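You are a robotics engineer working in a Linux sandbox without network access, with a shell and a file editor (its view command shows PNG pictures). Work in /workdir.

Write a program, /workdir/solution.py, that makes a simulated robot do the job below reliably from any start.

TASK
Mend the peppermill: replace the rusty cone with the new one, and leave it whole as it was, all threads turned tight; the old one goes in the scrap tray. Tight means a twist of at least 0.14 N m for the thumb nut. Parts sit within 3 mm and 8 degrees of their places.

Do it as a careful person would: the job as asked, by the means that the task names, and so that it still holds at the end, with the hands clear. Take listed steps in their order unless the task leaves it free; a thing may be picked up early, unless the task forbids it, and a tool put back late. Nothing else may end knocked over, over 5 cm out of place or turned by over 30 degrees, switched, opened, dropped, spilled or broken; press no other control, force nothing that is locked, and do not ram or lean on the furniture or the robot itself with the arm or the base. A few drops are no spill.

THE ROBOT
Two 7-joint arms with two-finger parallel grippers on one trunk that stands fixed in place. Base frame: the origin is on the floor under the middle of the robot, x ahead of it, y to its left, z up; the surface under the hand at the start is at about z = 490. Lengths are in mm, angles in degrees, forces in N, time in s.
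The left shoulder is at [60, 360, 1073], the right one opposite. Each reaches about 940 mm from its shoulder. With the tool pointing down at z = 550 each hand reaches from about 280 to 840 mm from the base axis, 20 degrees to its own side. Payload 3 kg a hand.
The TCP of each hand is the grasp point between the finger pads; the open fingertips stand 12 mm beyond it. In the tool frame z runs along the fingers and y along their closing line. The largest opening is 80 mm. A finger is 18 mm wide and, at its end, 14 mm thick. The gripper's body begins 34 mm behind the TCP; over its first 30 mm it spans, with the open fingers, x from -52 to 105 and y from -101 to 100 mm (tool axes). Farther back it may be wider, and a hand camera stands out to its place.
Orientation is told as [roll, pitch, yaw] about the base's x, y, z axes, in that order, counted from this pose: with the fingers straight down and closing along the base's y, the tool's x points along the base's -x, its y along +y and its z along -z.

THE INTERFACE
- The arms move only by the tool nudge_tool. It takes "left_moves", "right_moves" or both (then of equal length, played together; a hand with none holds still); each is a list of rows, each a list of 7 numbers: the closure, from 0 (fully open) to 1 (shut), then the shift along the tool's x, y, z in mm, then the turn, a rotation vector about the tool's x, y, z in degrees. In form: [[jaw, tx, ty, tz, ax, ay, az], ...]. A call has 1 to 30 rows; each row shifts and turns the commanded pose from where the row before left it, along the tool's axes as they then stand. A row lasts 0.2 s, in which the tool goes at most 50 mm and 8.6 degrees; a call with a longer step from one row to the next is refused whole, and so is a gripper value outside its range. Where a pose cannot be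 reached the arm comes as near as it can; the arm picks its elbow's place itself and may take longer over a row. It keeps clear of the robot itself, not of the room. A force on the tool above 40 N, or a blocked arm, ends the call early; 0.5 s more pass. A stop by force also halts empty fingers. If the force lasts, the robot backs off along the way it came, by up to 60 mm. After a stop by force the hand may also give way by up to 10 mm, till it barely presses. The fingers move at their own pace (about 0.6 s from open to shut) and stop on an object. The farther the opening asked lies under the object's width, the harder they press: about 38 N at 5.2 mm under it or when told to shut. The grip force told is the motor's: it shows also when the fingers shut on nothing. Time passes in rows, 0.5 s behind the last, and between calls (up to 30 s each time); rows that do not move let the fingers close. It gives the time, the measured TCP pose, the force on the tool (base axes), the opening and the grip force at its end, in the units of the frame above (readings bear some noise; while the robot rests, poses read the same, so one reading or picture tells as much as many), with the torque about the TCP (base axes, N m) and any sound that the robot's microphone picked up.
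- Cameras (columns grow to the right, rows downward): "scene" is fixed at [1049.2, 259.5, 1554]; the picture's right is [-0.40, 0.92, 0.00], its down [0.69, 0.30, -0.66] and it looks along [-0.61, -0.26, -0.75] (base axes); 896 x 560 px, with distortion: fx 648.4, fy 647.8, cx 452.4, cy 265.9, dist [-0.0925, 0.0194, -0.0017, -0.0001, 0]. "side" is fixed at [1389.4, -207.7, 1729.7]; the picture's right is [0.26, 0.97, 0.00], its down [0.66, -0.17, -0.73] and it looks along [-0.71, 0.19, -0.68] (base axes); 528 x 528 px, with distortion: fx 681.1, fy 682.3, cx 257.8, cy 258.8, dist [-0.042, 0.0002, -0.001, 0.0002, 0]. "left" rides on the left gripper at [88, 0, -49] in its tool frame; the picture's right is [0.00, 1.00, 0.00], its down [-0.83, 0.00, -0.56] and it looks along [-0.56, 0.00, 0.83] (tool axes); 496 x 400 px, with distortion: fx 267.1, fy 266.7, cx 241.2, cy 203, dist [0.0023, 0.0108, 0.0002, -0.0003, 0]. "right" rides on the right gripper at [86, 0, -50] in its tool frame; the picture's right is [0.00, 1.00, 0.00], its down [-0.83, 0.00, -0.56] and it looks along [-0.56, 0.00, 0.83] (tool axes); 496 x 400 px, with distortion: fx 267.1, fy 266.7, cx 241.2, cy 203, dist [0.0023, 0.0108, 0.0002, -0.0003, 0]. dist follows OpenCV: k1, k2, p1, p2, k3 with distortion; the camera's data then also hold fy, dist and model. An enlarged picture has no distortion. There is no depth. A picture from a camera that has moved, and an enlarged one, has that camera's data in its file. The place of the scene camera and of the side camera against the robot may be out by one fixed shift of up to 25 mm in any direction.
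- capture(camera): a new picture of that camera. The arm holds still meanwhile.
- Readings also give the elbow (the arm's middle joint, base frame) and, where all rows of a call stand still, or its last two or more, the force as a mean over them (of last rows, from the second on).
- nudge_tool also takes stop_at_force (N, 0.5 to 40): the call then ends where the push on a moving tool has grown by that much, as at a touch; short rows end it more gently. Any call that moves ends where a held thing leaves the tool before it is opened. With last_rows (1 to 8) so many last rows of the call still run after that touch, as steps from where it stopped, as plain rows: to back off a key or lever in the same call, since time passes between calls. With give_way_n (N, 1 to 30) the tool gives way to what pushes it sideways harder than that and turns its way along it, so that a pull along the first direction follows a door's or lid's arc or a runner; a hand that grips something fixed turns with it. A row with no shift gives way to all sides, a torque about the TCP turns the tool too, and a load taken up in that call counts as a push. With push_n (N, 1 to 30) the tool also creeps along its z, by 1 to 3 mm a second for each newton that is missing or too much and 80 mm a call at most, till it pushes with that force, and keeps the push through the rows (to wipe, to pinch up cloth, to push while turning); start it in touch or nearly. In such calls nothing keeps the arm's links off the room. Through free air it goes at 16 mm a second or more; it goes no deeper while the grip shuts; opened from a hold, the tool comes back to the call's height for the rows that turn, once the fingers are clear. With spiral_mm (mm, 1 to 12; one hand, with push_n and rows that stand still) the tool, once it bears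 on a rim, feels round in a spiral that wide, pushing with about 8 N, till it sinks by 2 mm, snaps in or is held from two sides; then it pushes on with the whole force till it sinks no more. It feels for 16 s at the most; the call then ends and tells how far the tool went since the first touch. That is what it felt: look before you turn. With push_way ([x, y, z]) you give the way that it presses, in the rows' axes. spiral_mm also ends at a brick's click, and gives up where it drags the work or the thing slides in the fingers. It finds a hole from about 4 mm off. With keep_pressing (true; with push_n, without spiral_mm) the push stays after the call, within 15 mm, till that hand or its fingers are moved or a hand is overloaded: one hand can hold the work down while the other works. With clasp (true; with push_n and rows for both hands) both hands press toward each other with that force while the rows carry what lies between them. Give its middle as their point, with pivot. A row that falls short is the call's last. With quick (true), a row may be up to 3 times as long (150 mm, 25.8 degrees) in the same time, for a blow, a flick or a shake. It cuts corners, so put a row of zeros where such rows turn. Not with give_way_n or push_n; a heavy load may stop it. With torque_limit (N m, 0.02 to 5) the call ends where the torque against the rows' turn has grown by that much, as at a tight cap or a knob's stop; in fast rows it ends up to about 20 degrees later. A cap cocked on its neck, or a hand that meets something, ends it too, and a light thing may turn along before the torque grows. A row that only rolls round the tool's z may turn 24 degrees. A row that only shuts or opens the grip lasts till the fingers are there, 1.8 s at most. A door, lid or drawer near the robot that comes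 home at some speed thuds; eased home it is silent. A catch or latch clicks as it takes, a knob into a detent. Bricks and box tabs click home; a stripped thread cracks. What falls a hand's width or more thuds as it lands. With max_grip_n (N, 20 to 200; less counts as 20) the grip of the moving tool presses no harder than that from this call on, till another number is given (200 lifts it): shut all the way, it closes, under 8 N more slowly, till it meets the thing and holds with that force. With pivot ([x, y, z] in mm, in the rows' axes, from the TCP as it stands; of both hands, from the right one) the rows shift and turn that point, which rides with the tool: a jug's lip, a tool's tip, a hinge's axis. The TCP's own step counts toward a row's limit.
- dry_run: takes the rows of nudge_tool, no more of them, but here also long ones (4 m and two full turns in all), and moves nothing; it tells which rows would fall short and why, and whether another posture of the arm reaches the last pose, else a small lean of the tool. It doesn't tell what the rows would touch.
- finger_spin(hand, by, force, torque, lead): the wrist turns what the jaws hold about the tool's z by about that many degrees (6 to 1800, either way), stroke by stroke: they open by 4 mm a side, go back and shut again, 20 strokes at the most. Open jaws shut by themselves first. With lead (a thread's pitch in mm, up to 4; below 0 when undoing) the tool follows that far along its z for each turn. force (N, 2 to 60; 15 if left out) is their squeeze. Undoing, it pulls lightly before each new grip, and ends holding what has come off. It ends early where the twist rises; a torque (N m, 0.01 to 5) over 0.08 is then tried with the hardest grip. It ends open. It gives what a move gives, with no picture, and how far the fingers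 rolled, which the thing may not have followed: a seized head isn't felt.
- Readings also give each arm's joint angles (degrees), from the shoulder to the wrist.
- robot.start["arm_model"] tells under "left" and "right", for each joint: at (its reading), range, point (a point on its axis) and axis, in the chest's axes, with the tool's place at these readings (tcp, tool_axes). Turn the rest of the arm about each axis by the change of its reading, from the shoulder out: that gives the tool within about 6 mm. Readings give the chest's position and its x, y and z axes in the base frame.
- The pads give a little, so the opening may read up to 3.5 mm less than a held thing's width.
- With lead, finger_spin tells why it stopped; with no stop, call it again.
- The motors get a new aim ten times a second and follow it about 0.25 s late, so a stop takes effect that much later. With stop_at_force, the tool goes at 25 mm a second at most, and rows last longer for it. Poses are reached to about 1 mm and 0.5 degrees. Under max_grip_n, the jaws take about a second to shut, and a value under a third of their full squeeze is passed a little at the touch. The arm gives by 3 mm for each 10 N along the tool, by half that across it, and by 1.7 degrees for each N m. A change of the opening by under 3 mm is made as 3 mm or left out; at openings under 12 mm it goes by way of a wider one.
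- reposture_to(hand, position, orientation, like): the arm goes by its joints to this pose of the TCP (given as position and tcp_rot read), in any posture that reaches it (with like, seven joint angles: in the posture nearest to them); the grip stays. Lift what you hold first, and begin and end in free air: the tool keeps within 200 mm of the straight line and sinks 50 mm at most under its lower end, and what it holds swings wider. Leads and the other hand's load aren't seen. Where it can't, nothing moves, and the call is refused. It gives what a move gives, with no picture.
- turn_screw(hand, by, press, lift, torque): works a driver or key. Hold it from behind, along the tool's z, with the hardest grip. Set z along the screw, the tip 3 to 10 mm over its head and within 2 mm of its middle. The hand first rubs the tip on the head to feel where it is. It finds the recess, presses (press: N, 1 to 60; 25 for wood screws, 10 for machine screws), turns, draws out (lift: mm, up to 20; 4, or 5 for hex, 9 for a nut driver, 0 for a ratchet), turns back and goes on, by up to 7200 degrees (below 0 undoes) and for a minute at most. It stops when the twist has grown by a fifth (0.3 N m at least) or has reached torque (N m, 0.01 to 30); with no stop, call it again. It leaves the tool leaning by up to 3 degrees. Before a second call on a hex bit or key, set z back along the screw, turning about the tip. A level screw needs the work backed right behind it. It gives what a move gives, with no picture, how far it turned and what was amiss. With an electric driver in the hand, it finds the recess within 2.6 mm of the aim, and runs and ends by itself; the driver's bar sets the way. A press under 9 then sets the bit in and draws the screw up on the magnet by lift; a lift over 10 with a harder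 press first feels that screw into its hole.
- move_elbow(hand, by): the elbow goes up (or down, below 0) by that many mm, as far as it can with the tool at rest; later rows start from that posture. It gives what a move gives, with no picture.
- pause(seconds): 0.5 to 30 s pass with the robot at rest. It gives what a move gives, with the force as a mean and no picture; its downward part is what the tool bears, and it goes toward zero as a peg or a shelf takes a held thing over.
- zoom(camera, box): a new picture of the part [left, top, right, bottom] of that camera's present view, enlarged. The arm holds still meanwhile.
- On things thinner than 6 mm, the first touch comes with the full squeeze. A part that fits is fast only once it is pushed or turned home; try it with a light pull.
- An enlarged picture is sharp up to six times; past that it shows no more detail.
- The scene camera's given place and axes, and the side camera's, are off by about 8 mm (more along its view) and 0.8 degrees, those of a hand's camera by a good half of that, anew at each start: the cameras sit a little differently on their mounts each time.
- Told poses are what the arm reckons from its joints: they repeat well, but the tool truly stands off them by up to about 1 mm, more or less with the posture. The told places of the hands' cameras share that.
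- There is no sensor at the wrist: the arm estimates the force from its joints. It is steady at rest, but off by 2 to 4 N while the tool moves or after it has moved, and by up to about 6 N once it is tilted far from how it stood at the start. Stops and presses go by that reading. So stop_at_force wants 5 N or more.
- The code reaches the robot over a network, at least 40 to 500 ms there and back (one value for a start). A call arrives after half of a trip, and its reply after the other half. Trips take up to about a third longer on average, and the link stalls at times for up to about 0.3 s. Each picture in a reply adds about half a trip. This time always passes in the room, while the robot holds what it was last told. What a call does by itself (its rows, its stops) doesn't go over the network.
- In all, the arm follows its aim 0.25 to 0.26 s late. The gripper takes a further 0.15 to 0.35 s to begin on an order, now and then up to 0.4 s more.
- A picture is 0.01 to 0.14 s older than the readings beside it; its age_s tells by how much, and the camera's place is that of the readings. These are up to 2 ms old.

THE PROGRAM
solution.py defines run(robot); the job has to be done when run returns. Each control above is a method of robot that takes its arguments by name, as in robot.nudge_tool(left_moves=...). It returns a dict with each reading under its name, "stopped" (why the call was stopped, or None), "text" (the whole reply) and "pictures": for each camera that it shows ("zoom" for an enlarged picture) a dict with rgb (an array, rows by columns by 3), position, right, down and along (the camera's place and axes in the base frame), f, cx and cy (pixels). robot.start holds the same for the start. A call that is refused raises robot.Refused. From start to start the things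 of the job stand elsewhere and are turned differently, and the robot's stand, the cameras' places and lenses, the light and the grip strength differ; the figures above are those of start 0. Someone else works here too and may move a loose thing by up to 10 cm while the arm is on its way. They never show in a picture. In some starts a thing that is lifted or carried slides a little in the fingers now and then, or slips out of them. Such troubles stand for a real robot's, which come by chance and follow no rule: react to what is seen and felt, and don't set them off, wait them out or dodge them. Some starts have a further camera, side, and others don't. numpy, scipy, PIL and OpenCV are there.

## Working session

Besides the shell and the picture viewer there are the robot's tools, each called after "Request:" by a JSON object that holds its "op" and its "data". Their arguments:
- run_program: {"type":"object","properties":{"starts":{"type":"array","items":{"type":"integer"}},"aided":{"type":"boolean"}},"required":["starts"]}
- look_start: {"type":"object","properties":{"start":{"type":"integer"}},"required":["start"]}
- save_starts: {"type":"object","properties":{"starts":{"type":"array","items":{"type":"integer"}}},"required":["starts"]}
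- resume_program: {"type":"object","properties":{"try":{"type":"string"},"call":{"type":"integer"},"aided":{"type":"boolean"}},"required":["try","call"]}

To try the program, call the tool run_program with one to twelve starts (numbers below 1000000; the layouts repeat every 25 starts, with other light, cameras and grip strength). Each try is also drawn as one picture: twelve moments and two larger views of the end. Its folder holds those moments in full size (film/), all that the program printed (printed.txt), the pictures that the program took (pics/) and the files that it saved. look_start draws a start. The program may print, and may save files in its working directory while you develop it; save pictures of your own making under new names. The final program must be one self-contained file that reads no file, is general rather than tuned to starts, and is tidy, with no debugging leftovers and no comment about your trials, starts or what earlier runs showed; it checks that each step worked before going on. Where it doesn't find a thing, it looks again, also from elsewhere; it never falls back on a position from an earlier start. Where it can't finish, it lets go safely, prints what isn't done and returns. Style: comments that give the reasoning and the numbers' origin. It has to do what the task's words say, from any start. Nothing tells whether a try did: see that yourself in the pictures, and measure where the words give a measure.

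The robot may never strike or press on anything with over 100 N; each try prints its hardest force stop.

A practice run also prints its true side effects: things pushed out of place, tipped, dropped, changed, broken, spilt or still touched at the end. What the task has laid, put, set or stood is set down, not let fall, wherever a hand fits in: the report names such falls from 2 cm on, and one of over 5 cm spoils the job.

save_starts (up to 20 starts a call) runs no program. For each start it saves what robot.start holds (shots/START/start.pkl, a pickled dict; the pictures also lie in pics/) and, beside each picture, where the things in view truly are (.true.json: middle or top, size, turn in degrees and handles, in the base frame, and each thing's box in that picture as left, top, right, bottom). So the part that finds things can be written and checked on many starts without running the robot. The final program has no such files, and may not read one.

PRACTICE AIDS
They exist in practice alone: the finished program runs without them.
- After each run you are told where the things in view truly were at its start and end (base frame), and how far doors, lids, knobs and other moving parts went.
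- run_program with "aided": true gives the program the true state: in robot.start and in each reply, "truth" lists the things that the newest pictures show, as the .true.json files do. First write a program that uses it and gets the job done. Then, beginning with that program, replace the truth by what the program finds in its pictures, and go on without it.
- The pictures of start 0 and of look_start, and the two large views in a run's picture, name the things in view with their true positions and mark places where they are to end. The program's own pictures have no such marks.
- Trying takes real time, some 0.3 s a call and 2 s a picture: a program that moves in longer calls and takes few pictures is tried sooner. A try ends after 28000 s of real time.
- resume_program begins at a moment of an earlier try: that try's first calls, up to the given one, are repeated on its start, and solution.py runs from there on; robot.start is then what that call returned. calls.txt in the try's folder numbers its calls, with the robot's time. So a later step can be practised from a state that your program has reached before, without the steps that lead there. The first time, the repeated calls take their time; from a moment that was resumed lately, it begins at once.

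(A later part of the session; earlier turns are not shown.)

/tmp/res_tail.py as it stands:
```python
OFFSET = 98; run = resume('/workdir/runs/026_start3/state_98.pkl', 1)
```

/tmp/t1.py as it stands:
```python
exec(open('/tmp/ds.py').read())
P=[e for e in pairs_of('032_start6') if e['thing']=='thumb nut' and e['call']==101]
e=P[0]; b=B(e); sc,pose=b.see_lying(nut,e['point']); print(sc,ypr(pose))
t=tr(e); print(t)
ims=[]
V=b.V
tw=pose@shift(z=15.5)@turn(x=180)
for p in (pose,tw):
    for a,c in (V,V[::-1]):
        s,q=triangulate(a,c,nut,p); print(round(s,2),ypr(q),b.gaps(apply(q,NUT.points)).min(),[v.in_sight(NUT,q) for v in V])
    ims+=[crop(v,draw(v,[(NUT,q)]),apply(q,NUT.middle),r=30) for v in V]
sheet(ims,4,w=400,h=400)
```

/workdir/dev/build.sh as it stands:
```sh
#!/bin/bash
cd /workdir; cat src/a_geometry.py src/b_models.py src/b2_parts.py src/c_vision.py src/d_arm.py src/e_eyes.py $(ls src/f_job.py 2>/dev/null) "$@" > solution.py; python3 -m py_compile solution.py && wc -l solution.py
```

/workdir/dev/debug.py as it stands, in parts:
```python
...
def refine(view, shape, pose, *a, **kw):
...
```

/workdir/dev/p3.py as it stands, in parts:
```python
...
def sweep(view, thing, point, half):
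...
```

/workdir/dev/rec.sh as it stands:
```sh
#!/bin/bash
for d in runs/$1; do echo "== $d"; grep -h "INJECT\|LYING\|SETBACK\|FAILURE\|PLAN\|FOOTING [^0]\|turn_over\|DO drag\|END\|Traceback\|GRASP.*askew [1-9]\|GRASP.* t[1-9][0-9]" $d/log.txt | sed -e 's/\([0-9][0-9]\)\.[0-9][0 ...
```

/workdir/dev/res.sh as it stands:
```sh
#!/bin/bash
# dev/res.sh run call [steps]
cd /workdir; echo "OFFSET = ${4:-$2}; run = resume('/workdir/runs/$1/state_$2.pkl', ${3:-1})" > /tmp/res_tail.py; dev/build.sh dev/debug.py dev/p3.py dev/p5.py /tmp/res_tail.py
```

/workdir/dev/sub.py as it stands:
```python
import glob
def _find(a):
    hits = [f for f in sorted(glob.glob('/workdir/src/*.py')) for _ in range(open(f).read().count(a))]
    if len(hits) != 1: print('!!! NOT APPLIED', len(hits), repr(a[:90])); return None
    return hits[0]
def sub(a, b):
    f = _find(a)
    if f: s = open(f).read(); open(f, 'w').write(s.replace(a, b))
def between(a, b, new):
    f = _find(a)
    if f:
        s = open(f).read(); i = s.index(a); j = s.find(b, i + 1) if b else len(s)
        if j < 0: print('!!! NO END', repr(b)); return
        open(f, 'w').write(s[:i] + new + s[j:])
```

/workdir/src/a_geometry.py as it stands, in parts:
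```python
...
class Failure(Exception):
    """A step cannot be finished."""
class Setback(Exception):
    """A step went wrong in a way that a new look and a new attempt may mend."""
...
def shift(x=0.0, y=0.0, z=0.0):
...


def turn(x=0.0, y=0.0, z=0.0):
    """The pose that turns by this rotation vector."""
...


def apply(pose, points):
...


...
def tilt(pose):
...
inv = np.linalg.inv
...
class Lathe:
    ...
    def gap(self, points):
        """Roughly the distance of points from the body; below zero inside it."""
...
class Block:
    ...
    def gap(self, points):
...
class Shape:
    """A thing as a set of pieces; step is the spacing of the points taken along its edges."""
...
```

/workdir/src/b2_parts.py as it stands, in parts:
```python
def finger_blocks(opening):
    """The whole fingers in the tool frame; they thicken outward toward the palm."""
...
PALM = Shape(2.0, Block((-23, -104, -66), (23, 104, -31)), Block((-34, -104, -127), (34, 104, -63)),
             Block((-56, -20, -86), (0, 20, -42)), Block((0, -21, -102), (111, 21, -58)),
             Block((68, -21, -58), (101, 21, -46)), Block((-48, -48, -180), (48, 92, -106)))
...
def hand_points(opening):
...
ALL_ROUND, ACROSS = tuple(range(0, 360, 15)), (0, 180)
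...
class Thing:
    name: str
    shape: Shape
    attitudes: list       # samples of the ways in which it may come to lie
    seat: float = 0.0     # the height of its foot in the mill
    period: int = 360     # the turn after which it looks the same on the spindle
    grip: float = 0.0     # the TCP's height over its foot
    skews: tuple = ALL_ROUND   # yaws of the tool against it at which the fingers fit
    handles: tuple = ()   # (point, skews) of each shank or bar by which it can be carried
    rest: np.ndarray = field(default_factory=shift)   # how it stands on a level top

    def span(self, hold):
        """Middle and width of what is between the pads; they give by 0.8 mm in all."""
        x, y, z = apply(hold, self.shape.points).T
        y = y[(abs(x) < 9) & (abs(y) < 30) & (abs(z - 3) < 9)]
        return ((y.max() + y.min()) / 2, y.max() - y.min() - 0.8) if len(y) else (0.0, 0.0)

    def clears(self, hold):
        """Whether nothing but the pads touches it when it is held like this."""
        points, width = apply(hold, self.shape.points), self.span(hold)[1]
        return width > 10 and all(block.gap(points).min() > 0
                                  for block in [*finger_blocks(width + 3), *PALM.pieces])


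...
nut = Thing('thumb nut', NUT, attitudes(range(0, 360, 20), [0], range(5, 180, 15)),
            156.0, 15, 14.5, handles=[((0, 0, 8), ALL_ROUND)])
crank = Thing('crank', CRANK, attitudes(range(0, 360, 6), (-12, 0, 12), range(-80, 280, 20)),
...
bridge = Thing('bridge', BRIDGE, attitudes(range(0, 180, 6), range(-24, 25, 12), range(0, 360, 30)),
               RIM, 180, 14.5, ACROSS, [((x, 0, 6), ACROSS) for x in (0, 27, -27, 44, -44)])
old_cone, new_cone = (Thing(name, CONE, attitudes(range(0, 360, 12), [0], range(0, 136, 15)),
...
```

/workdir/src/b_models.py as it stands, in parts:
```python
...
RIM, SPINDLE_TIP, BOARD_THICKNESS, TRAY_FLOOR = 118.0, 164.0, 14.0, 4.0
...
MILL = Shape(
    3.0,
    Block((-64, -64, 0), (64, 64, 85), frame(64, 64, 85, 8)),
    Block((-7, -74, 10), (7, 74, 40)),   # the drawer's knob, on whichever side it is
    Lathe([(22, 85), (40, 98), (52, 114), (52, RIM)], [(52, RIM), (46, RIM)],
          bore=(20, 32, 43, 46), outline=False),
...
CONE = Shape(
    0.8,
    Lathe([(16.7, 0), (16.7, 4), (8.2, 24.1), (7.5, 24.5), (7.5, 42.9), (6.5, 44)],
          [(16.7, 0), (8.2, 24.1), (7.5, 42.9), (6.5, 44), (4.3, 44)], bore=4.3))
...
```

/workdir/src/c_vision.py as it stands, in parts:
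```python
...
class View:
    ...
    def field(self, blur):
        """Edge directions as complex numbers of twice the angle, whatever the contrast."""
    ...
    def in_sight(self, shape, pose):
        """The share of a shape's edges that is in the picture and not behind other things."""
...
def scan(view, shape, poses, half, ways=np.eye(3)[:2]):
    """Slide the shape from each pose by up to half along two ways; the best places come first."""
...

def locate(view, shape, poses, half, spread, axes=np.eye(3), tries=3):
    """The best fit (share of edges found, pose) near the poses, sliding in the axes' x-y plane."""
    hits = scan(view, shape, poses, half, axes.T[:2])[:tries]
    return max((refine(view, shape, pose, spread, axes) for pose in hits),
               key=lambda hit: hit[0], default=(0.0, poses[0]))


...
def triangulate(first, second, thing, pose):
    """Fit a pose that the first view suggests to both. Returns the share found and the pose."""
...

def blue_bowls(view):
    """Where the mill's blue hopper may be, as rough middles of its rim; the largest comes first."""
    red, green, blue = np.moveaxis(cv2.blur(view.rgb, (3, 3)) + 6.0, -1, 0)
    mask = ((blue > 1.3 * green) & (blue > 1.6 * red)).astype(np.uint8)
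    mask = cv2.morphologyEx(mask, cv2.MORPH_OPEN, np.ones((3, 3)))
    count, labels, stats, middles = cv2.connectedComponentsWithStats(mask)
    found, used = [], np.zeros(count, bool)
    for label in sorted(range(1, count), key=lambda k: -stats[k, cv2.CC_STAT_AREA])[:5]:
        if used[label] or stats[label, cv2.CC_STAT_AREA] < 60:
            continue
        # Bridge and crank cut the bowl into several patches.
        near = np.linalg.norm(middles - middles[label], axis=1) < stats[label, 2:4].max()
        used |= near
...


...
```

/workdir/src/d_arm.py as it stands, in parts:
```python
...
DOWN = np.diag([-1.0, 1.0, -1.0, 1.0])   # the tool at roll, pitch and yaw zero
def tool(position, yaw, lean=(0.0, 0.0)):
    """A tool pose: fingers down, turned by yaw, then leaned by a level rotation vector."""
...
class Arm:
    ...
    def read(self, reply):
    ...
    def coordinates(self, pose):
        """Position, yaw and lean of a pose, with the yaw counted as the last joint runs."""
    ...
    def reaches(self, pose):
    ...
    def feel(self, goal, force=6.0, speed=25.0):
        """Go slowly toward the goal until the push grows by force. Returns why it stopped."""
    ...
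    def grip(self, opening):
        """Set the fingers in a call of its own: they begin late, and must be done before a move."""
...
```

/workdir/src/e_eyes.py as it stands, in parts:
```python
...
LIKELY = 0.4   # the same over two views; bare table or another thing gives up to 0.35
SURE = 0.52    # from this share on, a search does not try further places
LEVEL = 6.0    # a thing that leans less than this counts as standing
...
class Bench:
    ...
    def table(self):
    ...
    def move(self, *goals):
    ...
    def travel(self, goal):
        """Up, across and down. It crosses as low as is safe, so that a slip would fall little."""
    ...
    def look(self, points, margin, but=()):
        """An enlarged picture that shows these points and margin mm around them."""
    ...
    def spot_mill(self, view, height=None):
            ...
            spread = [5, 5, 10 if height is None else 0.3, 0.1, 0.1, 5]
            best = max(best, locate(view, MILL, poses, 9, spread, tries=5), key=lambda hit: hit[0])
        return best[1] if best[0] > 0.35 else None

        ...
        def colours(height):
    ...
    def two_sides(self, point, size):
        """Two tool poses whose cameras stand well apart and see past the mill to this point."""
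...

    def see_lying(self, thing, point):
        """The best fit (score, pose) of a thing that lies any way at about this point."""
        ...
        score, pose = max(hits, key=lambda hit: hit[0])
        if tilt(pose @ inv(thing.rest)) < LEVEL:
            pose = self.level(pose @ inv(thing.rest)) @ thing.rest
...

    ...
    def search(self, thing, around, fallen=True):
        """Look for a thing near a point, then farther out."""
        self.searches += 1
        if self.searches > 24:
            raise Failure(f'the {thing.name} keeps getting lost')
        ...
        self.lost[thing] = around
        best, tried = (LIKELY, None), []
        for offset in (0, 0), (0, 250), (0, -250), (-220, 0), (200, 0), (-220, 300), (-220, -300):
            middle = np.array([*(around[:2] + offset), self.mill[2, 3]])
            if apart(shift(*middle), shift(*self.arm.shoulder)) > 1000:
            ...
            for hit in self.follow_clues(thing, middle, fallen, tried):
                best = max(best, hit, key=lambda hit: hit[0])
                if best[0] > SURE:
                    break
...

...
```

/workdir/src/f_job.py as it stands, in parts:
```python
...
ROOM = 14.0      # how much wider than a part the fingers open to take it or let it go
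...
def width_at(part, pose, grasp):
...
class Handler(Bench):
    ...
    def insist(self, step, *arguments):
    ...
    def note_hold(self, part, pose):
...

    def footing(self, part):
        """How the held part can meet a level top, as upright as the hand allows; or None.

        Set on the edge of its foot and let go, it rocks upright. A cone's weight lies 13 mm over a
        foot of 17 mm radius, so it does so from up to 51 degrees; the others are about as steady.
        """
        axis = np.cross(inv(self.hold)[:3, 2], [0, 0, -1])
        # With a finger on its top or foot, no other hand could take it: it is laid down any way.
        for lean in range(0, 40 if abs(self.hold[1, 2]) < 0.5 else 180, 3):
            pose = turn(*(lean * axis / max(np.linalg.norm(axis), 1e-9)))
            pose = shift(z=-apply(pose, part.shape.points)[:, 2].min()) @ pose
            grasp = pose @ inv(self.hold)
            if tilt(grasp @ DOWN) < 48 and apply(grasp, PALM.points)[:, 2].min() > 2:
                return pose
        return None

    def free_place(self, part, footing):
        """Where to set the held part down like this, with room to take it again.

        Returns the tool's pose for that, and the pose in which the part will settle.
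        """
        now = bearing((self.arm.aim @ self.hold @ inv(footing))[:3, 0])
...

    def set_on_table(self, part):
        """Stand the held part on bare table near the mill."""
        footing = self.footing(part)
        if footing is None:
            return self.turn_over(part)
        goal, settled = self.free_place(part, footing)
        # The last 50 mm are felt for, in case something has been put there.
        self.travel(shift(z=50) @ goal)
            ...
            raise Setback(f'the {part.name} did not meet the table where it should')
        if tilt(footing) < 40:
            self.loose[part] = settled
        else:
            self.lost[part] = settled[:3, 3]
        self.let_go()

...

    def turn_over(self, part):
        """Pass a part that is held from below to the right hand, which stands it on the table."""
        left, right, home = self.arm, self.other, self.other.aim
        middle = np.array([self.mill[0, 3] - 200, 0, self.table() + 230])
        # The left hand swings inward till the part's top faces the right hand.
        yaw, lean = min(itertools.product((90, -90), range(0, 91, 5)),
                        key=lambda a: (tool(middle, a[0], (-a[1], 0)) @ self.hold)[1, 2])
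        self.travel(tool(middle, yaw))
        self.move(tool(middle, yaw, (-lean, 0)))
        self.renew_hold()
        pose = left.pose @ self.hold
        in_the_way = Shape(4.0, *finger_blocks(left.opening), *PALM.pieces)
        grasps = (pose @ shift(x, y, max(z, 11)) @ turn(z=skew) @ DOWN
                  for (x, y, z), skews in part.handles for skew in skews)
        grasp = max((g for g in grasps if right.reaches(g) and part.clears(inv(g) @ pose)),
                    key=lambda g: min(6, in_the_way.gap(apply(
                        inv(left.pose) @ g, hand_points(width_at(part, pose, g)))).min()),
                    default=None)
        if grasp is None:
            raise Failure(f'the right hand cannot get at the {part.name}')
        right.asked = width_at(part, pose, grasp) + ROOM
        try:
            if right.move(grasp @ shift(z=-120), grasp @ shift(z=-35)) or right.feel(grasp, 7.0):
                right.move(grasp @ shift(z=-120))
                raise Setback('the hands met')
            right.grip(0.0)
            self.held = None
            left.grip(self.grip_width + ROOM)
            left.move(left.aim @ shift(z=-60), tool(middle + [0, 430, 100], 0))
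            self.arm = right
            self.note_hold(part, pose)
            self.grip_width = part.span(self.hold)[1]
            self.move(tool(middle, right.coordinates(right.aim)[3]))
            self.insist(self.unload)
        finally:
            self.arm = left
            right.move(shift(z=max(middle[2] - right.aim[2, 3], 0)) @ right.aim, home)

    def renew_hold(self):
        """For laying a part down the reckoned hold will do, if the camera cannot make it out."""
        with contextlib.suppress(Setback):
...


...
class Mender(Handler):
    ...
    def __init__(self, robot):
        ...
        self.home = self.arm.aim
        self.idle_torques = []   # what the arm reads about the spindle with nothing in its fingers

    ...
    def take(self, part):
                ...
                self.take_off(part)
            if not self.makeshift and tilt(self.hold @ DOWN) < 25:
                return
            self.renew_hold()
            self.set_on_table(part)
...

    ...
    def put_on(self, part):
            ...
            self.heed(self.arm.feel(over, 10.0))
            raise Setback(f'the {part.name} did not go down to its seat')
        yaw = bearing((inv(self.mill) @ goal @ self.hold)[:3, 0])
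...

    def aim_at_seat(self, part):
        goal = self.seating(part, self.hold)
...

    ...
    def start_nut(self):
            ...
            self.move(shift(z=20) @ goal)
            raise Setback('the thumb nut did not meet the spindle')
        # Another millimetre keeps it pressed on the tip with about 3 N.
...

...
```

View /tmp/m.png

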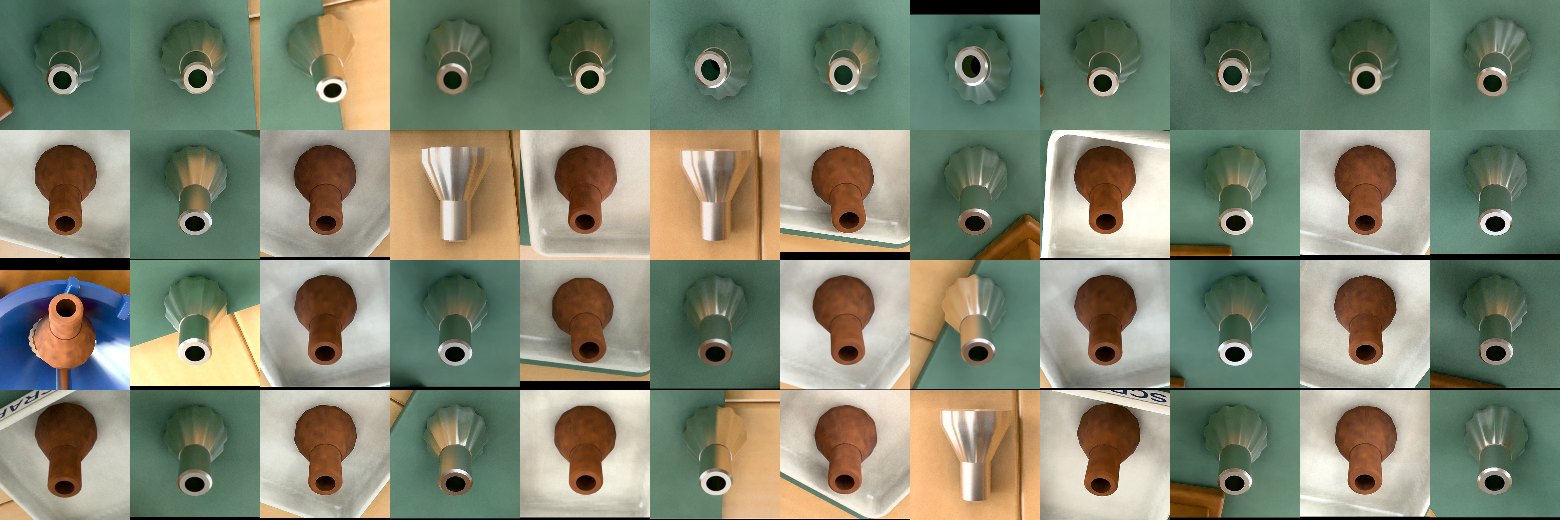

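```bash
cd /workdir; cat > /tmp/ed.py <<'E'
exec(open('/workdir/dev/sub.py').read())
sub("""    rest: np.ndarray = field(default_factory=shift)   # how it stands on a level top
""", """    rest: np.ndarray = field(default_factory=shift)   # how it stands on a level top
    waists: tuple = ()    # heights about which it can be flipped and look much the same
""")
sub("156.0, 15, 14.5, handles=[((0, 0, 8), ALL_ROUND)])", "156.0, 15, 14.5, handles=[((0, 0, 8), ALL_ROUND)], waists=(8.3,))")
sub("""               RIM, 180, 14.5, ACROSS, [((x, 0, 6), ACROSS) for x in (0, 27, -27, 44, -44)])""",
    """               RIM, 180, 14.5, ACROSS, [((x, 0, 6), ACROSS) for x in (0, 27, -27, 44, -44)],
               waists=(3.0, 6.5))""")
sub("def blue_bowls(view):", '''def rusty(view, pose):
    """Rust shows 1.6 times as much red as green or more, steel 1.3 times where it mirrors wood."""
    red, green, _ = np.median(view.colours(apply(pose, CONE.points * [0.85, 0.85, 1])), axis=0)
    return red > 1.45 * green


def blue_bowls(view):''')
between("    def see_lying(self, thing, point):", "        if tilt(pose @ inv(thing.rest)) < LEVEL:", '''    def rate(self, thing, views, pose):
        """Fit a suggested pose to two views. Returns how well it does, and the fitted pose."""
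        share, pose = triangulate(*views, thing, pose)
        if thing.shape is CONE and all(rusty(view, pose) == (thing is new_cone) for view in views):
            return 0.0, pose
        share *= min(1, *(2 * view.in_sight(thing.shape, pose) for view in views))
        # It has to rest on something, and it cannot lie inside another thing.
        gaps = self.gaps(apply(pose, thing.shape.points))
        return share - 0.04 * max(abs(gaps.min()) - 2, 0) - np.mean(gaps < -2), pose

    def see_lying(self, thing, point):
        """The best fit (score, pose) of a thing that lies any way at about this point."""
        shape, views = thing.shape, []
        half = shape.size + 18
        for pose in self.two_sides(point, shape.size):
            self.travel(pose)
            views.append(self.look([point], half + 0.7 * shape.size, but=[thing]))
        score, pose = best_of(self.rate(thing, pair, pose) for pair in (views, views[::-1])
                              for pose in sweep(pair[0], thing, point, half))
        twins = [pose @ shift(z=2 * waist) @ turn(x=180) for waist in thing.waists]
        score, pose = best_of([(score, pose), *(self.rate(thing, views, twin) for twin in twins)])
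''')
sub('''def locate(view, shape, poses, half, spread, axes=np.eye(3), tries=3):''', '''def best_of(hits):
    return max(hits, key=lambda hit: hit[0])


def locate(view, shape, poses, half, spread, axes=np.eye(3), tries=3):''')
sub('''    hits = scan(view, shape, poses, half, axes.T[:2])[:tries]
    return max((refine(view, shape, pose, spread, axes) for pose in hits),
               key=lambda hit: hit[0], default=(0.0, poses[0]))''', '''    hits = scan(view, shape, poses, half, axes.T[:2])[:tries]
    return best_of([(0.0, poses[0]), *(refine(view, shape, pose, spread, axes) for pose in hits)])''')
sub("best = max(best, locate(view, MILL, poses, 9, spread, tries=5), key=lambda hit: hit[0])", "best = best_of([best, locate(view, MILL, poses, 9, spread, tries=5)])")
sub("best = max(best, hit, key=lambda hit: hit[0])", "best = best_of([best, hit])")

between("    def footing(self, part):", "    def free_place(", '''    def footing(self, part):
        """How the held part is to meet a level top: as upright as the hand allows, else lying.

        Set on the edge of its foot and let go, it rocks upright. A cone's weight lies 13 mm over a
        foot of 17 mm radius, so it does so from up to 51 degrees; the others are about as steady.
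        """
        axis = np.cross(inv(self.hold)[:3, 2], [0, 0, -1])
        poses = []
        for lean in range(0, 181, 3):
            pose = turn(*(lean * axis / max(np.linalg.norm(axis), 1e-9)))
            pose = shift(z=-apply(pose, part.shape.points)[:, 2].min()) @ pose
            grasp = pose @ inv(self.hold)
            if tilt(grasp @ DOWN) < 48 and apply(grasp, PALM.points)[:, 2].min() > 2:
                if lean < 40:
                    return pose
                poses.append(pose)
        if not poses:
            raise Failure(f'the {part.name} cannot be laid down')
        return min(poses, key=lambda pose: apply(pose, part.shape.middle)[2])

''')
sub('''        footing = self.footing(part)
        if footing is None:
            return self.turn_over(part)
        goal, settled = self.free_place(part, footing)
''', '''        # The two palms get past each other only if the hands come from nearly opposite sides.
        if tilt(self.hold @ DOWN) > 140 and self.arm is not self.other and self.turn_over(part):
            return
        goal, settled = self.free_place(part, self.footing(part))
''')
sub('''        if tilt(footing) < 40:
            self.loose[part] = settled
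        else:
            self.lost[part] = settled[:3, 3]
''', '''        if self.makeshift:   # it may rock or roll when let go
            self.lost[part] = settled[:3, 3]
        else:
            self.loose[part] = settled
''')
between("    def turn_over(self, part):", "    def renew_hold(self):", '''    def turn_over(self, part):
        """Pass a part that is held from below to the right hand, which stands it on the table."""
        left, right, home = self.arm, self.other, self.other.aim
        middle = np.array([self.mill[0, 3] - 200, 0, self.table() + 230])
        # The left hand swings inward till the part's top faces the right hand.
        yaw, lean = min(itertools.product((90, -90), range(0, 91, 5)),
                        key=lambda a: (tool(middle, a[0], (-a[1], 0)) @ self.hold)[1, 2])
        self.travel(tool(middle, yaw))
        self.move(tool(middle, yaw, (-lean, 0)))
        self.renew_hold()
        pose = left.pose @ self.hold
        in_the_way = Shape(4.0, *finger_blocks(left.opening), *PALM.pieces)
        grasps = (pose @ shift(x, y, max(z, 11)) @ turn(z=skew) @ DOWN
                  for (x, y, z), skews in part.handles for skew in skews)
        grasp = max((g for g in grasps if right.reaches(g) and part.clears(inv(g) @ pose)),
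                    key=lambda g: min(6, in_the_way.gap(apply(
                        inv(left.pose) @ g, hand_points(width_at(part, pose, g)))).min()),
                    default=None)
        if grasp is None:
            return False
        right.asked = width_at(part, pose, grasp) + ROOM
        try:
            if right.move(grasp @ shift(z=-120), grasp @ shift(z=-35)) or right.feel(grasp, 7.0):
                right.move(grasp @ shift(z=-120))
                return False
            right.grip(0.0)
            self.held = None
            left.grip(self.grip_width + ROOM)
            left.move(left.aim @ shift(z=-60), tool(middle + [0, 430, 100], 0))
            self.arm = right
            self.note_hold(part, pose)
            self.grip_width, self.makeshift = part.span(self.hold)[1], True
            self.move(tool(middle, right.coordinates(right.aim)[3]))
            self.insist(self.unload)
            return True
        finally:
            self.arm = left
            right.move(shift(z=max(middle[2] - right.aim[2, 3], 0)) @ right.aim, home)

''')
sub('''            if not self.makeshift and tilt(self.hold @ DOWN) < 25:
                return
''', '''            self.makeshift |= tilt(self.hold @ DOWN) > 25
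            if not self.makeshift:
                return
''')
sub('''            raise Setback(f'the {part.name} did not go down to its seat')''', '''            self.miss(f'the {part.name} did not go down to its seat')''')
sub('''            raise Setback('the thumb nut did not meet the spindle')''', '''            self.miss('the thumb nut did not meet the spindle')''')
sub('''    def aim_at_seat(self, part):''', '''    def miss(self, reason):
        """After every second miss the part is taken anew: it may not be held as it seems."""
        self.misses += 1
        self.makeshift = self.misses % 2 == 0
        raise Setback(reason)

    def aim_at_seat(self, part):''')
sub('''        self.idle_torques = [] ''', '''        self.misses = 0   # how often a part did not go onto the spindle
        self.idle_torques = [] ''')
sub("if self.searches > 24:", "if self.searches > 36:")
E
python3 /tmp/ed.py; python3 /tmp/t1.py | head -1; dev/build.sh dev/debug.py dev/p3.py dev/p4.py dev/p5.py; grep -n "R[0-9]\|turn_over\| N[0-9].*" runs/032_start6/log.txt | sed -n '/turn_over/,+14p' | cut -c1-200
```

```text
0.8339274084342513 [716.27  18.62 902.26 140.05   0.  ]
2124 solution.py
147:109|246 DO turn_over thumb nut
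148:110|250  N13  [566.2, 0.1, 999.9] [0.2, 0.2, -90.0] F [1.2, 0.8, 1.5] Tz -0.06 o 25.9 43.1 
149:111|254  N14  [566.2, 0.2, 1000.4] [-1.9, -80.0, -88.3] F [1.8, 0.0, 0.3] Tz -0.26 o 25.9 43.0 
153:113|259  R19  [567.6, -40.3, 998.7] [91.3, 0.6, 0.1] F [2.9, -0.4, 1.2] Tz 0.39 o 40.0 0.1 
155:114|262  R8 {'stop_at_force': 7.0} [567.2, -5.2, 999.7] [91.3, 0.6, 0.1] F [2.4, -1.1, 0.8] Tz 0.31 o 40.0 0.0 
156:115|263  R1  [567.2, -5.5, 999.6] [91.3, 0.6, 0.1] F [2.5, -0.7, 1.1] Tz 0.34 o 26.6 43.1 
157:116|264  N1  [566.0, -0.2, 1000.3] [0.9, -80.2, -91.1] F [0.3, 0.1, 0.7] Tz -0.07 o 40.0 0.2 
158:117|271  N29  [565.9, 429.4, 1100.1] [0.1, 0.0, 0.3] F [2.0, 1.7, 0.3] Tz -0.05 o 40.0 0.0 
159:118|275  R15  [567.0, -0.1, 1000.0] [0.0, 0.0, -0.2] F [0.4, -2.2, 1.1] Tz -0.06 o 26.6 42.7 
164:119|278  R11  [607.2, 29.9, 832.6] [-0.1, -0.2, -0.2] F [-0.4, 0.2, 2.6] Tz 0.13 o 26.6 43.0 
166:120|281  R9 {'stop_at_force': 6.0} [607.4, 30.0, 792.7] [-0.1, -0.2, -0.3] F [-0.2, 2.5, 0.7] Tz 0.13 o 26.6 42.8 
167:121|283  R8 {'stop_at_force': 6.0} [607.4, 30.8, 784.2] [-0.1, -0.2, -0.2] F [1.0, 0.0, 2.1] Tz 0.03 o 26.6 42.8 ['stopped in row 8 (right hand): TOUCH']
169:122|285  R1  [607.4, 30.8, 784.1] [-0.1, -0.2, -0.2] F [0.8, 0.0, 2.1] Tz 0.03 o 40.5 0.1 
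170:123|287  R5  [606.8, 30.2, 838.8] [-0.1, -0.2, -0.2] F [0.5, 1.0, -0.8] Tz -0.2 o 40.5 0.0 
172:124|292  R24  [399.4, -559.3, 1191.8] [-0.1, -0.2, -0.2] F [0.6, 0.0, -0.3] Tz -0.04 o 40.5 0.1 
```

```bash
cd /workdir; for r in 032_start10 032_start11; do echo $r; ls runs/$r/*.pkl | tr '\n' ' '; grep "GRASP.*askew [1-9]\|hands met\|LYING.*score 0\.[4-9]" runs/$r/log.txt | cut -c1-190 | head -12; done
```

```text
032_start10
runs/032_start10/log.pkl runs/032_start10/state_101.pkl runs/032_start10/state_91.pkl 26|53 LYING scrap tray at [746. -84. 792.] score 0.57 [673.30 -45.91 783.67 y87.5 t0.0] gap 0.0 truth [678.0, -46.0, 795.0] tilt 0 off [-4.7  0.1 -0.4] 8s
32|70 LYING new cone at [739. 339. 792.] score 0.58 [739.18 343.84 786.66 y176.9 t103.6] gap 0.0 truth [741.0, 366.0, 782.0] tilt 104 off [-0.6 -0.8 -0.5] 11s
101|192 LYING thumb nut at [707. 109. 896.] score 0.76 [712.14 82.15 911.68 y-107.9 t144.1] gap -1.4 truth [706.0, 83.0, 903.0] tilt 145 off [-0.4 -0.7 -0.4] 9s
103|210 GRASP thumb nut [711.85 82.74 912.25 y-106.8 t145.2] tool [707.16  83.13 913.67  -3.82  -4.53 -45.01] askew 100 truth [706.0, 83.0, 903.0] tilt 145 off [-0.5  0.   0.1]
115|237 SETBACK the hands met
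123|259 SETBACK the hands met
131|280 SETBACK the hands met
139|300 SETBACK the hands met
147|322 SETBACK the hands met
154|343 SETBACK the hands met
161|364 SETBACK the hands met
168|386 SETBACK the hands met
032_start11
runs/032_start11/log.pkl runs/032_start11/state_106.pkl runs/032_start11/state_113.pkl runs/032_start11/state_126.pkl runs/032_start11/state_149.pkl runs/032_start11/state_156.pkl runs/032_start11/state_179.pkl runs/032_start11/state_190.pkl runs/032_start11/state_196.pkl runs/032_start11/state_203.pkl runs/032_start11/state_226.pkl runs/032_start11/state_239.pkl runs/032_start11/state_241.pkl runs/032_start11/state_270.pkl runs/032_start11/state_279.pkl runs/032_start11/state_355.pkl 26|54 LYING scrap tray at [ 700. -123.  792.] score 0.66 [632.63 -89.63 784.42 y89.8 t0.0] gap -0.0 truth [633.0, -89.0, 795.0] tilt 0 off [-0.4 -0.6  0.3] 13s
32|71 LYING new cone at [667. 280. 792.] score 0.54 [667.76 278.03 784.42 y180.0 t0.0] gap 0.0 truth [668.0, 279.0, 806.0] tilt 0 off [-0.2 -1.   0.4] 20s
113|229 LYING crank at [512. 167. 793.] score 0.59 [514.96 167.14 771.09 y108.9 t2.5] gap 0.0 truth [502.0, 206.0, 789.0] tilt 3 off [-0.2 -0.5  0.3] 40s
115|259 GRASP crank [515.46 166.70 771.14 y109.1 t2.6] tool [489.23 243.63 798.61 -70.92   1.16   1.22] askew 4 truth [502.0, 206.0, 789.0] tilt 3 off [ 0.4 -0.9  0.3]
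156|342 LYING setting wheel at [489.  -7. 793.] score 0.65 [489.81 -8.03 770.53 y-164.3 t0.0] gap 0.0 truth [490.0, -7.0, 775.0] tilt 0 off [-0.2 -1.   0.5] 16s
186|403 LYING bridge at [656. 138. 793.] score 0.50 [654.53 139.39 797.41 y69.0 t176.3] gap -0.9 truth [655.0, 140.0, 790.0] tilt 180 off [-0.1 -0.8  0.9] 19s
190|427 LYING bridge at [655. 139. 791.] score 0.52 [654.64 139.30 797.83 y69.0 t175.5] gap -0.7 truth [655.0, 140.0, 790.0] tilt 180 off [ 0.1 -0.9  1.3] 27s
203|487 LYING bridge at [602. 152. 793.] score 0.58 [602.02 153.21 797.22 y67.8 t179.5] gap -0.3 truth [602.0, 154.0, 790.0] tilt 180 off [-0.  -0.8  0.7] 26s
205|514 GRASP bridge [601.72 153.03 796.29 y67.8 t179.6] tool [ 585.05  112.26  798.57 -112.22   44.08  -18.05] askew 132 truth [602.0, 154.0, 790.0] tilt 180 off [-0.3 -1.  -0.2]
228|574 GRASP bridge [742.15 -209.89 770.11 y-0.5 t0.5] tool [ 698.01 -209.46  785.71   -0.5    -0.35  -28.51] askew 28 truth [740.0, -210.0, 776.0] tilt 0 off [2.1 0.1 0.6]
289|682 LYING new cone at [726. 233. 792.] score 0.45 [725.09 265.83 801.39 y-5.9 t103.1] gap 0.0 truth [723.0, 245.0, 796.0] tilt 104 off [-0.3 -0.5  0.4] 12s
293|699 LYING new cone at [723. 245. 796.] score 0.48 [725.17 265.84 801.40 y-6.5 t103.2] gap 0.0 truth [723.0, 245.0, 796.0] tilt 104 off [-0.1 -0.5  0.4] 14s
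```

```bash
cd /workdir; grep -n "^3[0-9][0-9]|" runs/032_start11/log.txt | grep "LYING.*score 0\.[4-9]\|GRASP\|SETBACK" | cut -c1-200 | head; sed -i 's/m.bare = mk(\*\*d.pop(._bare.)); i = d.pop(._step.); vars(m).update(d)/m.misses = 0; &/' dev/p5.py; dev/res.sh 032_start10 101 1
```

```text
520:357|961 GRASP new cone [726.00 265.54 801.56 y-7.3 t103.6] tool [721.25 227.88 798.39 -97.39  -4.57  -1.04] askew 108 truth [723.0, 245.0, 796.0] tilt 104 off [ 0.4 -0.7  0.4]
543:369|984 SETBACK the hands met
562:377|1001 SETBACK the hands met
580:385|1018 SETBACK the hands met
601:393|1036 SETBACK the hands met
2101 solution.py
```

Request:
{"op": "resume_program", "data": {"try": "032_start10", "call": 101, "aided": true}}

```text
start 10: the program ran to its end; ended at 464 s after 120 calls; force stops 0; side effects: none; picture: runs/033_start10/film.png
truly, at the start (base frame, mm): peppermill middle [731.0, 78.0, 866.0], turned -92.0 degrees; new cone middle [741.0, 366.0, 782.0], turned 141.0 degrees; mill bridge middle [736.0, 78.0, 908.0], turned -92.0 degrees; setting wheel middle [736.0, 78.0, 921.0], turned -92.0 degrees; mill crank middle [734.0, 38.0, 946.0], turned -92.0 degrees; thumb nut middle [736.0, 78.0, 951.0], turned -92.0 degrees; rusty cone middle [736.0, 78.0, 894.0], turned -92.0 degrees; scrap tray top [678.0, -46.0, 788.0], turned -92.0 degrees; scrap tray middle [678.0, -46.0, 795.0], turned -92.0 degrees
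truly, at the end (base frame, mm): peppermill middle [732.0, 79.0, 866.0], turned -92.0 degrees; new cone middle [741.0, 366.0, 782.0], turned 141.0 degrees; mill bridge middle [737.0, 78.0, 908.0], turned -92.0 degrees; setting wheel middle [736.0, 78.0, 921.0], turned -92.0 degrees; mill crank middle [736.0, 38.0, 944.0], turned -90.0 degrees; thumb nut middle [553.0, 113.0, 783.0], turned -15.0 degrees; rusty cone middle [736.0, 79.0, 894.0], turned -92.0 degrees; scrap tray top [678.0, -46.0, 788.0], turned -92.0 degrees
Stopped the thumb nut cannot be set upright
```

```bash
cd /workdir; dev/rec.sh '033_start10' 200 | grep -v "score 0\.[0-2]\|score -" | tail -42
```

```text
== runs/033_start10
101|0 PLAN proper_grasp none 0.0
101|0 PLAN makeshift_grasp ok 6.5
103|206 GRASP thumb nut [712 82 912 y-109.0 t145.8] tool [708 82 913 -5.39 -6.9 -45] askew 100 truth [706, 83, 903] tilt 145 off [ 0.7 -0.4 -0.1]
109|214 FOOTING 132
121|237 LYING thumb nut at [548. 117. 792.] score 0.80 [560 111 789 y-95.7 t131.1] gap 0.0 truth [552, 112, 783] tilt 132 off [-0.3 0.1 -0.4] 9s
121|237 PLAN proper_grasp none 0.0
123|250 GRASP thumb nut [559 111 789 y-95.6 t131] tool [ 553 111 787 -183 -7.94 -46] askew 84 truth [552, 112, 783] tilt 132 off [-0.7 -0.4 -0.6]
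129|258 FOOTING 132
142|284 LYING thumb nut at [549. 118. 792.] score 0.80 [560 112 789 y-95.8 t130.9] gap 0.0 truth [552, 113, 783] tilt 132 off [ 0.1 -0.1 -0.4] 9s
142|284 PLAN proper_grasp none 0.0
144|295 GRASP thumb nut [560 112 789 y-95.5 t131] tool [ 554 112 787 -183 -7.82 -46] askew 84 truth [552, 113, 783] tilt 132 off [-0.1 -0.5 -0.6]
150|303 FOOTING 132
163|330 LYING thumb nut at [549. 114. 792.] score 0.82 [560 112 789 y-95.9 t131] gap 0.0 truth [552, 113, 783] tilt 132 off [-0. -0.7 -0.4] 9s
163|330 PLAN proper_grasp none 0.0
165|342 GRASP thumb nut [560 111 789 y-95.6 t130.9] tool [ 554 111 787 -183 -7.86 -46] askew 84 truth [552, 113, 783] tilt 132 off [-0.3 -1.4 -0.5]
171|350 FOOTING 132
184|376 LYING thumb nut at [549. 118. 792.] score 0.81 [560 111 789 y-96.0 t130.9] gap 0.0 truth [553, 113, 783] tilt 132 off [-0.4 -1. -0.4] 8s
184|376 PLAN proper_grasp none 0.0
186|388 GRASP thumb nut [560 111 789 y-95.7 t131] tool [ 554 111 787 -183 -7.86 -46] askew 84 truth [553, 113, 783] tilt 132 off [-0.5 -1.2 -0.6]
192|396 FOOTING 132
205|423 LYING thumb nut at [547. 114. 792.] score 0.82 [560 112 789 y-95.8 t131] gap 0.0 truth [552, 113, 783] tilt 132 off [ 0.3 -0.5 -0.4] 9s
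205|423 PLAN proper_grasp none 0.0
207|435 GRASP thumb nut [560 111 789 y-96.6 t130.9] tool [ 554 111 787 -184 -9.41 -46] askew 84 truth [552, 113, 783] tilt 132 off [-0.1 -1.4 -0.5]
213|443 FOOTING 132
218|453 FAILURE the thumb nut cannot be set upright
221|464 END rss 149 cpu 46 real 245
```

```bash
cd /workdir; cat > /tmp/ed.py <<'E'
exec(open('/workdir/dev/sub.py').read())
between("    def footing(self, part):", "    def free_place(", '''    def footing(self, part):
        """How the held part is to meet a level top: as upright as the hand allows.

        Set on the edge of its foot and let go, it rocks upright. A cone's weight lies 13 mm over a
        foot of 17 mm radius, so it does so from up to 51 degrees; the others are about as steady.
        From a steeper lean it tips onto its side, and is then taken again from nearer its top.
        """
        axis = np.cross(inv(self.hold)[:3, 2], [0, 0, -1])
        poses = []
        for lean in range(0, 181, 3):
            pose = turn(*(lean * axis / max(np.linalg.norm(axis), 1e-9)))
            pose = shift(z=-apply(pose, part.shape.points)[:, 2].min()) @ pose
            grasp = pose @ inv(self.hold)
            if tilt(grasp @ DOWN) < 48 and apply(grasp, PALM.points)[:, 2].min() > 2:
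                poses.append(pose)
        heights = [apply(pose, part.shape.middle)[2] for pose in poses]
        for pose, height in zip(poses, heights):
            if tilt(pose) < 40 or height < min(heights) + 15:   # nothing is stood on end to topple
                return pose
        raise Failure(f'the {part.name} cannot be laid down')

''')
E
python3 /tmp/ed.py; dev/res.sh 032_start10 101 1
```

```text
2102 solution.py
```

Request:
{"op": "resume_program", "data": {"try": "032_start10", "call": 101, "aided": true}}

```text
start 10: the program ran to its end; ended at 365 s after 70 calls; force stops 0; side effects: none; picture: runs/034_start10/film.png
truly, at the start (base frame, mm): peppermill middle [731.0, 78.0, 866.0], turned -92.0 degrees; new cone middle [741.0, 366.0, 782.0], turned 141.0 degrees; mill bridge middle [736.0, 78.0, 908.0], turned -92.0 degrees; setting wheel middle [736.0, 78.0, 921.0], turned -92.0 degrees; mill crank middle [734.0, 38.0, 946.0], turned -92.0 degrees; thumb nut middle [736.0, 78.0, 951.0], turned -92.0 degrees; rusty cone middle [736.0, 78.0, 894.0], turned -92.0 degrees; scrap tray top [678.0, -46.0, 788.0], turned -92.0 degrees; scrap tray middle [678.0, -46.0, 795.0], turned -92.0 degrees
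truly, at the end (base frame, mm): peppermill middle [732.0, 79.0, 866.0], turned -92.0 degrees; new cone middle [741.0, 366.0, 782.0], turned 141.0 degrees; mill bridge middle [737.0, 78.0, 908.0], turned -92.0 degrees; setting wheel middle [736.0, 78.0, 921.0], turned -92.0 degrees; mill crank middle [736.0, 38.0, 944.0], turned -90.0 degrees; thumb nut middle [561.0, 110.0, 781.0], turned 8.0 degrees; rusty cone middle [736.0, 79.0, 894.0], turned -92.0 degrees; scrap tray top [678.0, -46.0, 788.0], turned -92.0 degrees
resumed steps done
```

```bash
cd /workdir; dev/rec.sh '034_start10' 200 | grep -v "score 0\.[0-2]\|score -" | tail -42; dev/res.sh 032_start11 355 1
```

```text
== runs/034_start10
101|0 PLAN proper_grasp none 0.0
101|0 PLAN makeshift_grasp ok 6.3
103|205 GRASP thumb nut [713 82 912 y-110.7 t145.7] tool [708 83 913 -6.63 -9.16 -45] askew 100 truth [706, 83, 903] tilt 145 off [ 0.9 -0.3 0.1]
109|213 FOOTING 54
122|244 LYING thumb nut at [562. 144. 792.] score 0.69 [562 144 791 y-159.8 t179.8] gap 0.0 truth [563, 145, 781] tilt 180 off [-0.2 -0.3 -0.2] 10s
122|244 PLAN proper_grasp none 0.0
125|258 PLAN proper_grasp none 0.0
127|261 GRASP thumb nut [562 144 791 y-163.8 t179.7] tool [562 144 783 16 -0.19 0.26] askew 180 truth [563, 145, 781] tilt 180 off [-0.3 -0.4 -0.2]
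133|269 DO turn_over thumb nut
155|325 LYING thumb nut at [552. 116. 792.] score 0.69 [560 110 769 y-100.2 t0] gap 0.0 truth [561, 111, 781] tilt 0 off [-0.1 -0.2 -0.2] 10s
171|365 END rss 152 cpu 25 real 106
2102 solution.py
```

Request:
{"op": "resume_program", "data": {"try": "032_start11", "call": 355, "aided": true}}

```text
start 11: the program ran to its end; ended at 1788 s after 235 calls; force stops 0; side effects: mill crank was dropped, not set down; mill cone was dropped, not set down; mill wheel was dropped, not set down; mill bridge was dropped, not set down; picture: runs/035_start11/film.png
truly, at the start (base frame, mm): peppermill middle [750.0, 95.0, 866.0], turned -102.0 degrees; new cone middle [668.0, 279.0, 806.0], turned 152.0 degrees; mill bridge middle [754.0, 94.0, 908.0], turned -102.0 degrees; setting wheel middle [754.0, 94.0, 921.0], turned -102.0 degrees; mill crank middle [746.0, 55.0, 946.0], turned -102.0 degrees; thumb nut middle [754.0, 94.0, 951.0], turned -102.0 degrees; rusty cone middle [754.0, 94.0, 894.0], turned -102.0 degrees; scrap tray top [633.0, -89.0, 788.0], turned -90.0 degrees; scrap tray middle [633.0, -89.0, 795.0], turned -90.0 degrees
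truly, at the end (base frame, mm): peppermill middle [747.0, 97.0, 866.0], turned -101.0 degrees; new cone middle [751.0, 96.0, 894.0], turned -180.0 degrees; mill bridge middle [529.0, 334.0, 776.0], turned 179.0 degrees; setting wheel middle [499.0, -1.0, 775.0], turned -104.0 degrees; mill crank middle [498.0, 194.0, 789.0], turned 68.0 degrees; thumb nut middle [515.0, 78.0, 781.0], turned -71.0 degrees; rusty cone middle [632.0, -89.0, 810.0], turned -102.0 degrees; scrap tray top [633.0, -89.0, 788.0], turned -90.0 degrees
truly, parts that move: white mailer left back ear turns from 90 (shut) to 0 (open) degrees: 0 at the start, 0 to 0 on the way, 0 at the end; white mailer back wall turns from 90 (shut) to 0 (open) degrees: -0 at the start, -0 to -0 on the way, -0 at the end
Trying again: the fingers did not close on the new cone.
resumed steps done
```

```bash
cd /workdir; dev/rec.sh '035_start11' 200 | grep -v "score 0\.[0-2]\|score -" | tail -42
```

```text
== runs/035_start11
355|0 PLAN proper_grasp none 0.0
357|956 GRASP new cone [725 266 802 y-5.8 t104] tool [721 228 798 -95 -4.1 -0.64] askew 108 truth [723, 245, 796] tilt 104 off [ 0.1 -0.1 0.8]
363|964 FOOTING 66
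376|994 LYING new cone at [657. 329. 792.] score 0.50 [663 340 787 y-50.4 t104] gap 0.0 truth [647, 327, 782] tilt 104 off [ 0.2 -0.2 -0. ] 11s
380|1011 LYING new cone at [647. 327. 782.] score 0.48 [663 340 787 y-50.4 t103.8] gap 0.0 truth [647, 327, 782] tilt 104 off [-0. -0.2 0. ] 13s
384|1029 LYING new cone at [668. 289. 792.] score 0.46 [663 340 787 y-50.3 t103] gap 0.0 truth [647, 327, 782] tilt 104 off [-0.2 -0.4 0.3] 12s
388|1047 LYING new cone at [647. 327. 782.] score 0.49 [663 340 787 y-50.4 t104.1] gap 0.0 truth [647, 327, 782] tilt 104 off [ 0.1 -0.1 -0. ] 14s
435|1246 PLAN proper_grasp none 0.0
437|1260 GRASP new cone [663 339 787 y-50.3 t103.6] tool [ 634. 315.5 786. -140 18 -20] askew 76 truth [647, 327, 782] tilt 104 off [-0.4 -1. 0. ]
443|1268 FOOTING 30
455|1297 LYING new cone at [647. 354. 792.] score 0.52 [657 350 770 y-108.0 t0] gap 0.0 truth [658, 352, 792] tilt 0 off [-0.2 -1.1 0.3] 11s
459|1315 LYING new cone at [658. 351. 792.] score 0.51 [657 351 770 y120.0 t0] gap 0.0 truth [658, 352, 792] tilt 0 off [-0.5 -0.8 0.3] 13s
514|1526 SETBACK the fingers did not close on the new cone
521|1540 LYING new cone at [696. 333. 792.] score 0.51 [711 330 770 y84.0 t0] gap 0.0 truth [712, 330, 792] tilt 0 off [-0.2 0.4 0.3] 10s
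525|1556 LYING new cone at [712. 330. 792.] score 0.50 [711 330 770 y-168.0 t0] gap 0.0 truth [712, 330, 792] tilt 0 off [-0.4 0.7 0.3] 12s
545|1641 LYING new cone at [749. 288. 792.] score 0.40 [717 324 772 y-132.3 t9.3] gap 0.0 truth [712, 330, 792] tilt 0 off [ 2.7 -3. 2.7] 13s
549|1658 LYING new cone at [715. 327. 795.] score 0.52 [711 330 770 y-12.0 t0] gap 0.0 truth [712, 330, 792] tilt 0 off [-0.3 0.7 0.3] 13s
567|1727 LYING new cone at [699. 292. 792.] score 0.50 [711 328 770 y156.1 t0] gap 0.0 truth [712, 330, 792] tilt 0 off [-0.2 -1.1 0.3] 11s
571|1745 LYING new cone at [712. 329. 792.] score 0.52 [711 330 770 y-168.0 t0] gap 0.0 truth [712, 330, 792] tilt 0 off [-0.2 0.6 0.3] 13s
590|1788 END rss 168 cpu 311 real 935
```

```bash
cd /workdir; cat > /tmp/t3.py <<'E'
import glob,re,numpy as np,collections
R=collections.defaultdict(list)
for f in sorted(glob.glob('/workdir/runs/0[23]*/log.txt')):
    if f.split('/')[3][:3]<'024': continue
    for l in open(f):
        m=re.search(r'LYING (.*?) at .* score (\S+) .* t([\d.]+)\] gap .* tilt (\d+) off \[(.*?)\]',l)
        if m and float(m[2])>0.33:
            off=np.linalg.norm([float(x) for x in m[5].split()]); dt=abs(float(m[3])-int(m[4]))
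            if 'wheel' in m[1]: dt=min(dt,abs(180-float(m[3])-int(m[4])))
            ok=off<(9 if 'tray' in m[1] else 5) and dt<15
            R[m[1],ok].append((float(m[2]),f.split('/')[3],l.split('|')[0],round(off),round(dt)))
for k in sorted(R):
    print(k,sorted(x[0] for x in R[k]) if k[1] else sorted(R[k]))
E
python3 /tmp/t3.py
```

```text
('bridge', np.False_) [(0.35, '024_start14', '245', 8, 27), (0.39, '032_start1', '250', 210, 89), (0.49, '032_start1', '254', 214, 104)]
('bridge', True) [0.49, 0.5, 0.51, 0.52, 0.57, 0.58, 0.65, 0.66, 0.67, 0.72, 0.73, 0.75, 0.75, 0.75, 0.75, 0.78, 0.8, 0.81]
('crank', True) [0.54, 0.57, 0.59, 0.6, 0.6, 0.63, 0.65, 0.68, 0.76]
('new cone', np.False_) [(0.34, '024_start2', '48', 183, 120), (0.34, '024_start8', '52', 164, 90), (0.34, '032_start11', '329', 232, 16), (0.37, '032_start11', '325', 231, 14), (0.38, '032_start11', '337', 422, 39), (0.47, '024_start16', '64', 222, 106), (0.65, '032_start4', '259', 242, 0)]
('new cone', True) [0.4, 0.45, 0.46, 0.48, 0.48, 0.49, 0.49, 0.49, 0.5, 0.5, 0.5, 0.5, 0.5, 0.5, 0.5, 0.51, 0.51, 0.51, 0.52, 0.52, 0.52, 0.52, 0.52, 0.52, 0.53, 0.53, 0.53, 0.54, 0.54, 0.55, 0.56, 0.56, 0.56, 0.56, 0.57, 0.58, 0.58, 0.59, 0.59, 0.6, 0.61]
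('rusty cone', np.False_) [(0.35, '024_start2', '226', 205, 122), (0.37, '026_start16', '161', 63, 105), (0.38, '024_start2', '250', 153, 120)]
('rusty cone', True) [0.42, 0.49, 0.64, 0.66, 0.69, 0.71, 0.71]
('scrap tray', True) [0.57, 0.63, 0.64, 0.65, 0.66, 0.7, 0.72, 0.72, 0.72, 0.77, 0.79, 0.8, 0.8, 0.81, 0.82, 0.86, 0.91, 0.91]
('setting wheel', True) [0.56, 0.59, 0.61, 0.61, 0.62, 0.65, 0.66, 0.69]
('thumb nut', np.False_) [(0.34, '026_start16', '296', 41, 24), (0.36, '026_start8', '147', 316, 69), (0.39, '026_start8', '163', 266, 60), (0.39, '026_start8', '167', 266, 67), (0.41, '026_start16', '300', 42, 23), (0.42, '026_start8', '175', 263, 62), (0.46, '026_start5', '331', 42, 93), (0.46, '026_start8', '171', 266, 49), (0.46, '027_start16', '31', 2, 18), (0.5, '026_start5', '335', 43, 86), (0.59, '032_start6', '101', 5, 180)]
('thumb nut', True) [0.57, 0.66, 0.67, 0.69, 0.69, 0.72, 0.73, 0.73, 0.74, 0.76, 0.76, 0.77, 0.79, 0.8, 0.8, 0.81, 0.82, 0.82, 0.83, 0.84, 0.84, 0.84, 0.84, 0.84, 0.84, 0.84, 0.84, 0.84, 0.85, 0.85, 0.85, 0.85, 0.85, 0.85, 0.85, 0.85, 0.85, 0.86, 0.86, 0.86, 0.86, 0.86]
```

```bash
cd /workdir; cat > /tmp/ed.py <<'E'
exec(open('/workdir/dev/sub.py').read())
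sub('''        best, tried = (LIKELY, None), []
''','''        best, tried = (LIKELY, None), []
        sure = SURE - 0.05 * (thing is new_cone)   # its skirt mirrors the ground, and hardly shows
''')
sub("if best[0] > SURE:", "if best[0] > sure:")
E
python3 /tmp/ed.py; dev/build.sh dev/debug.py dev/p3.py dev/p5.py
```

```text
2102 solution.py
```

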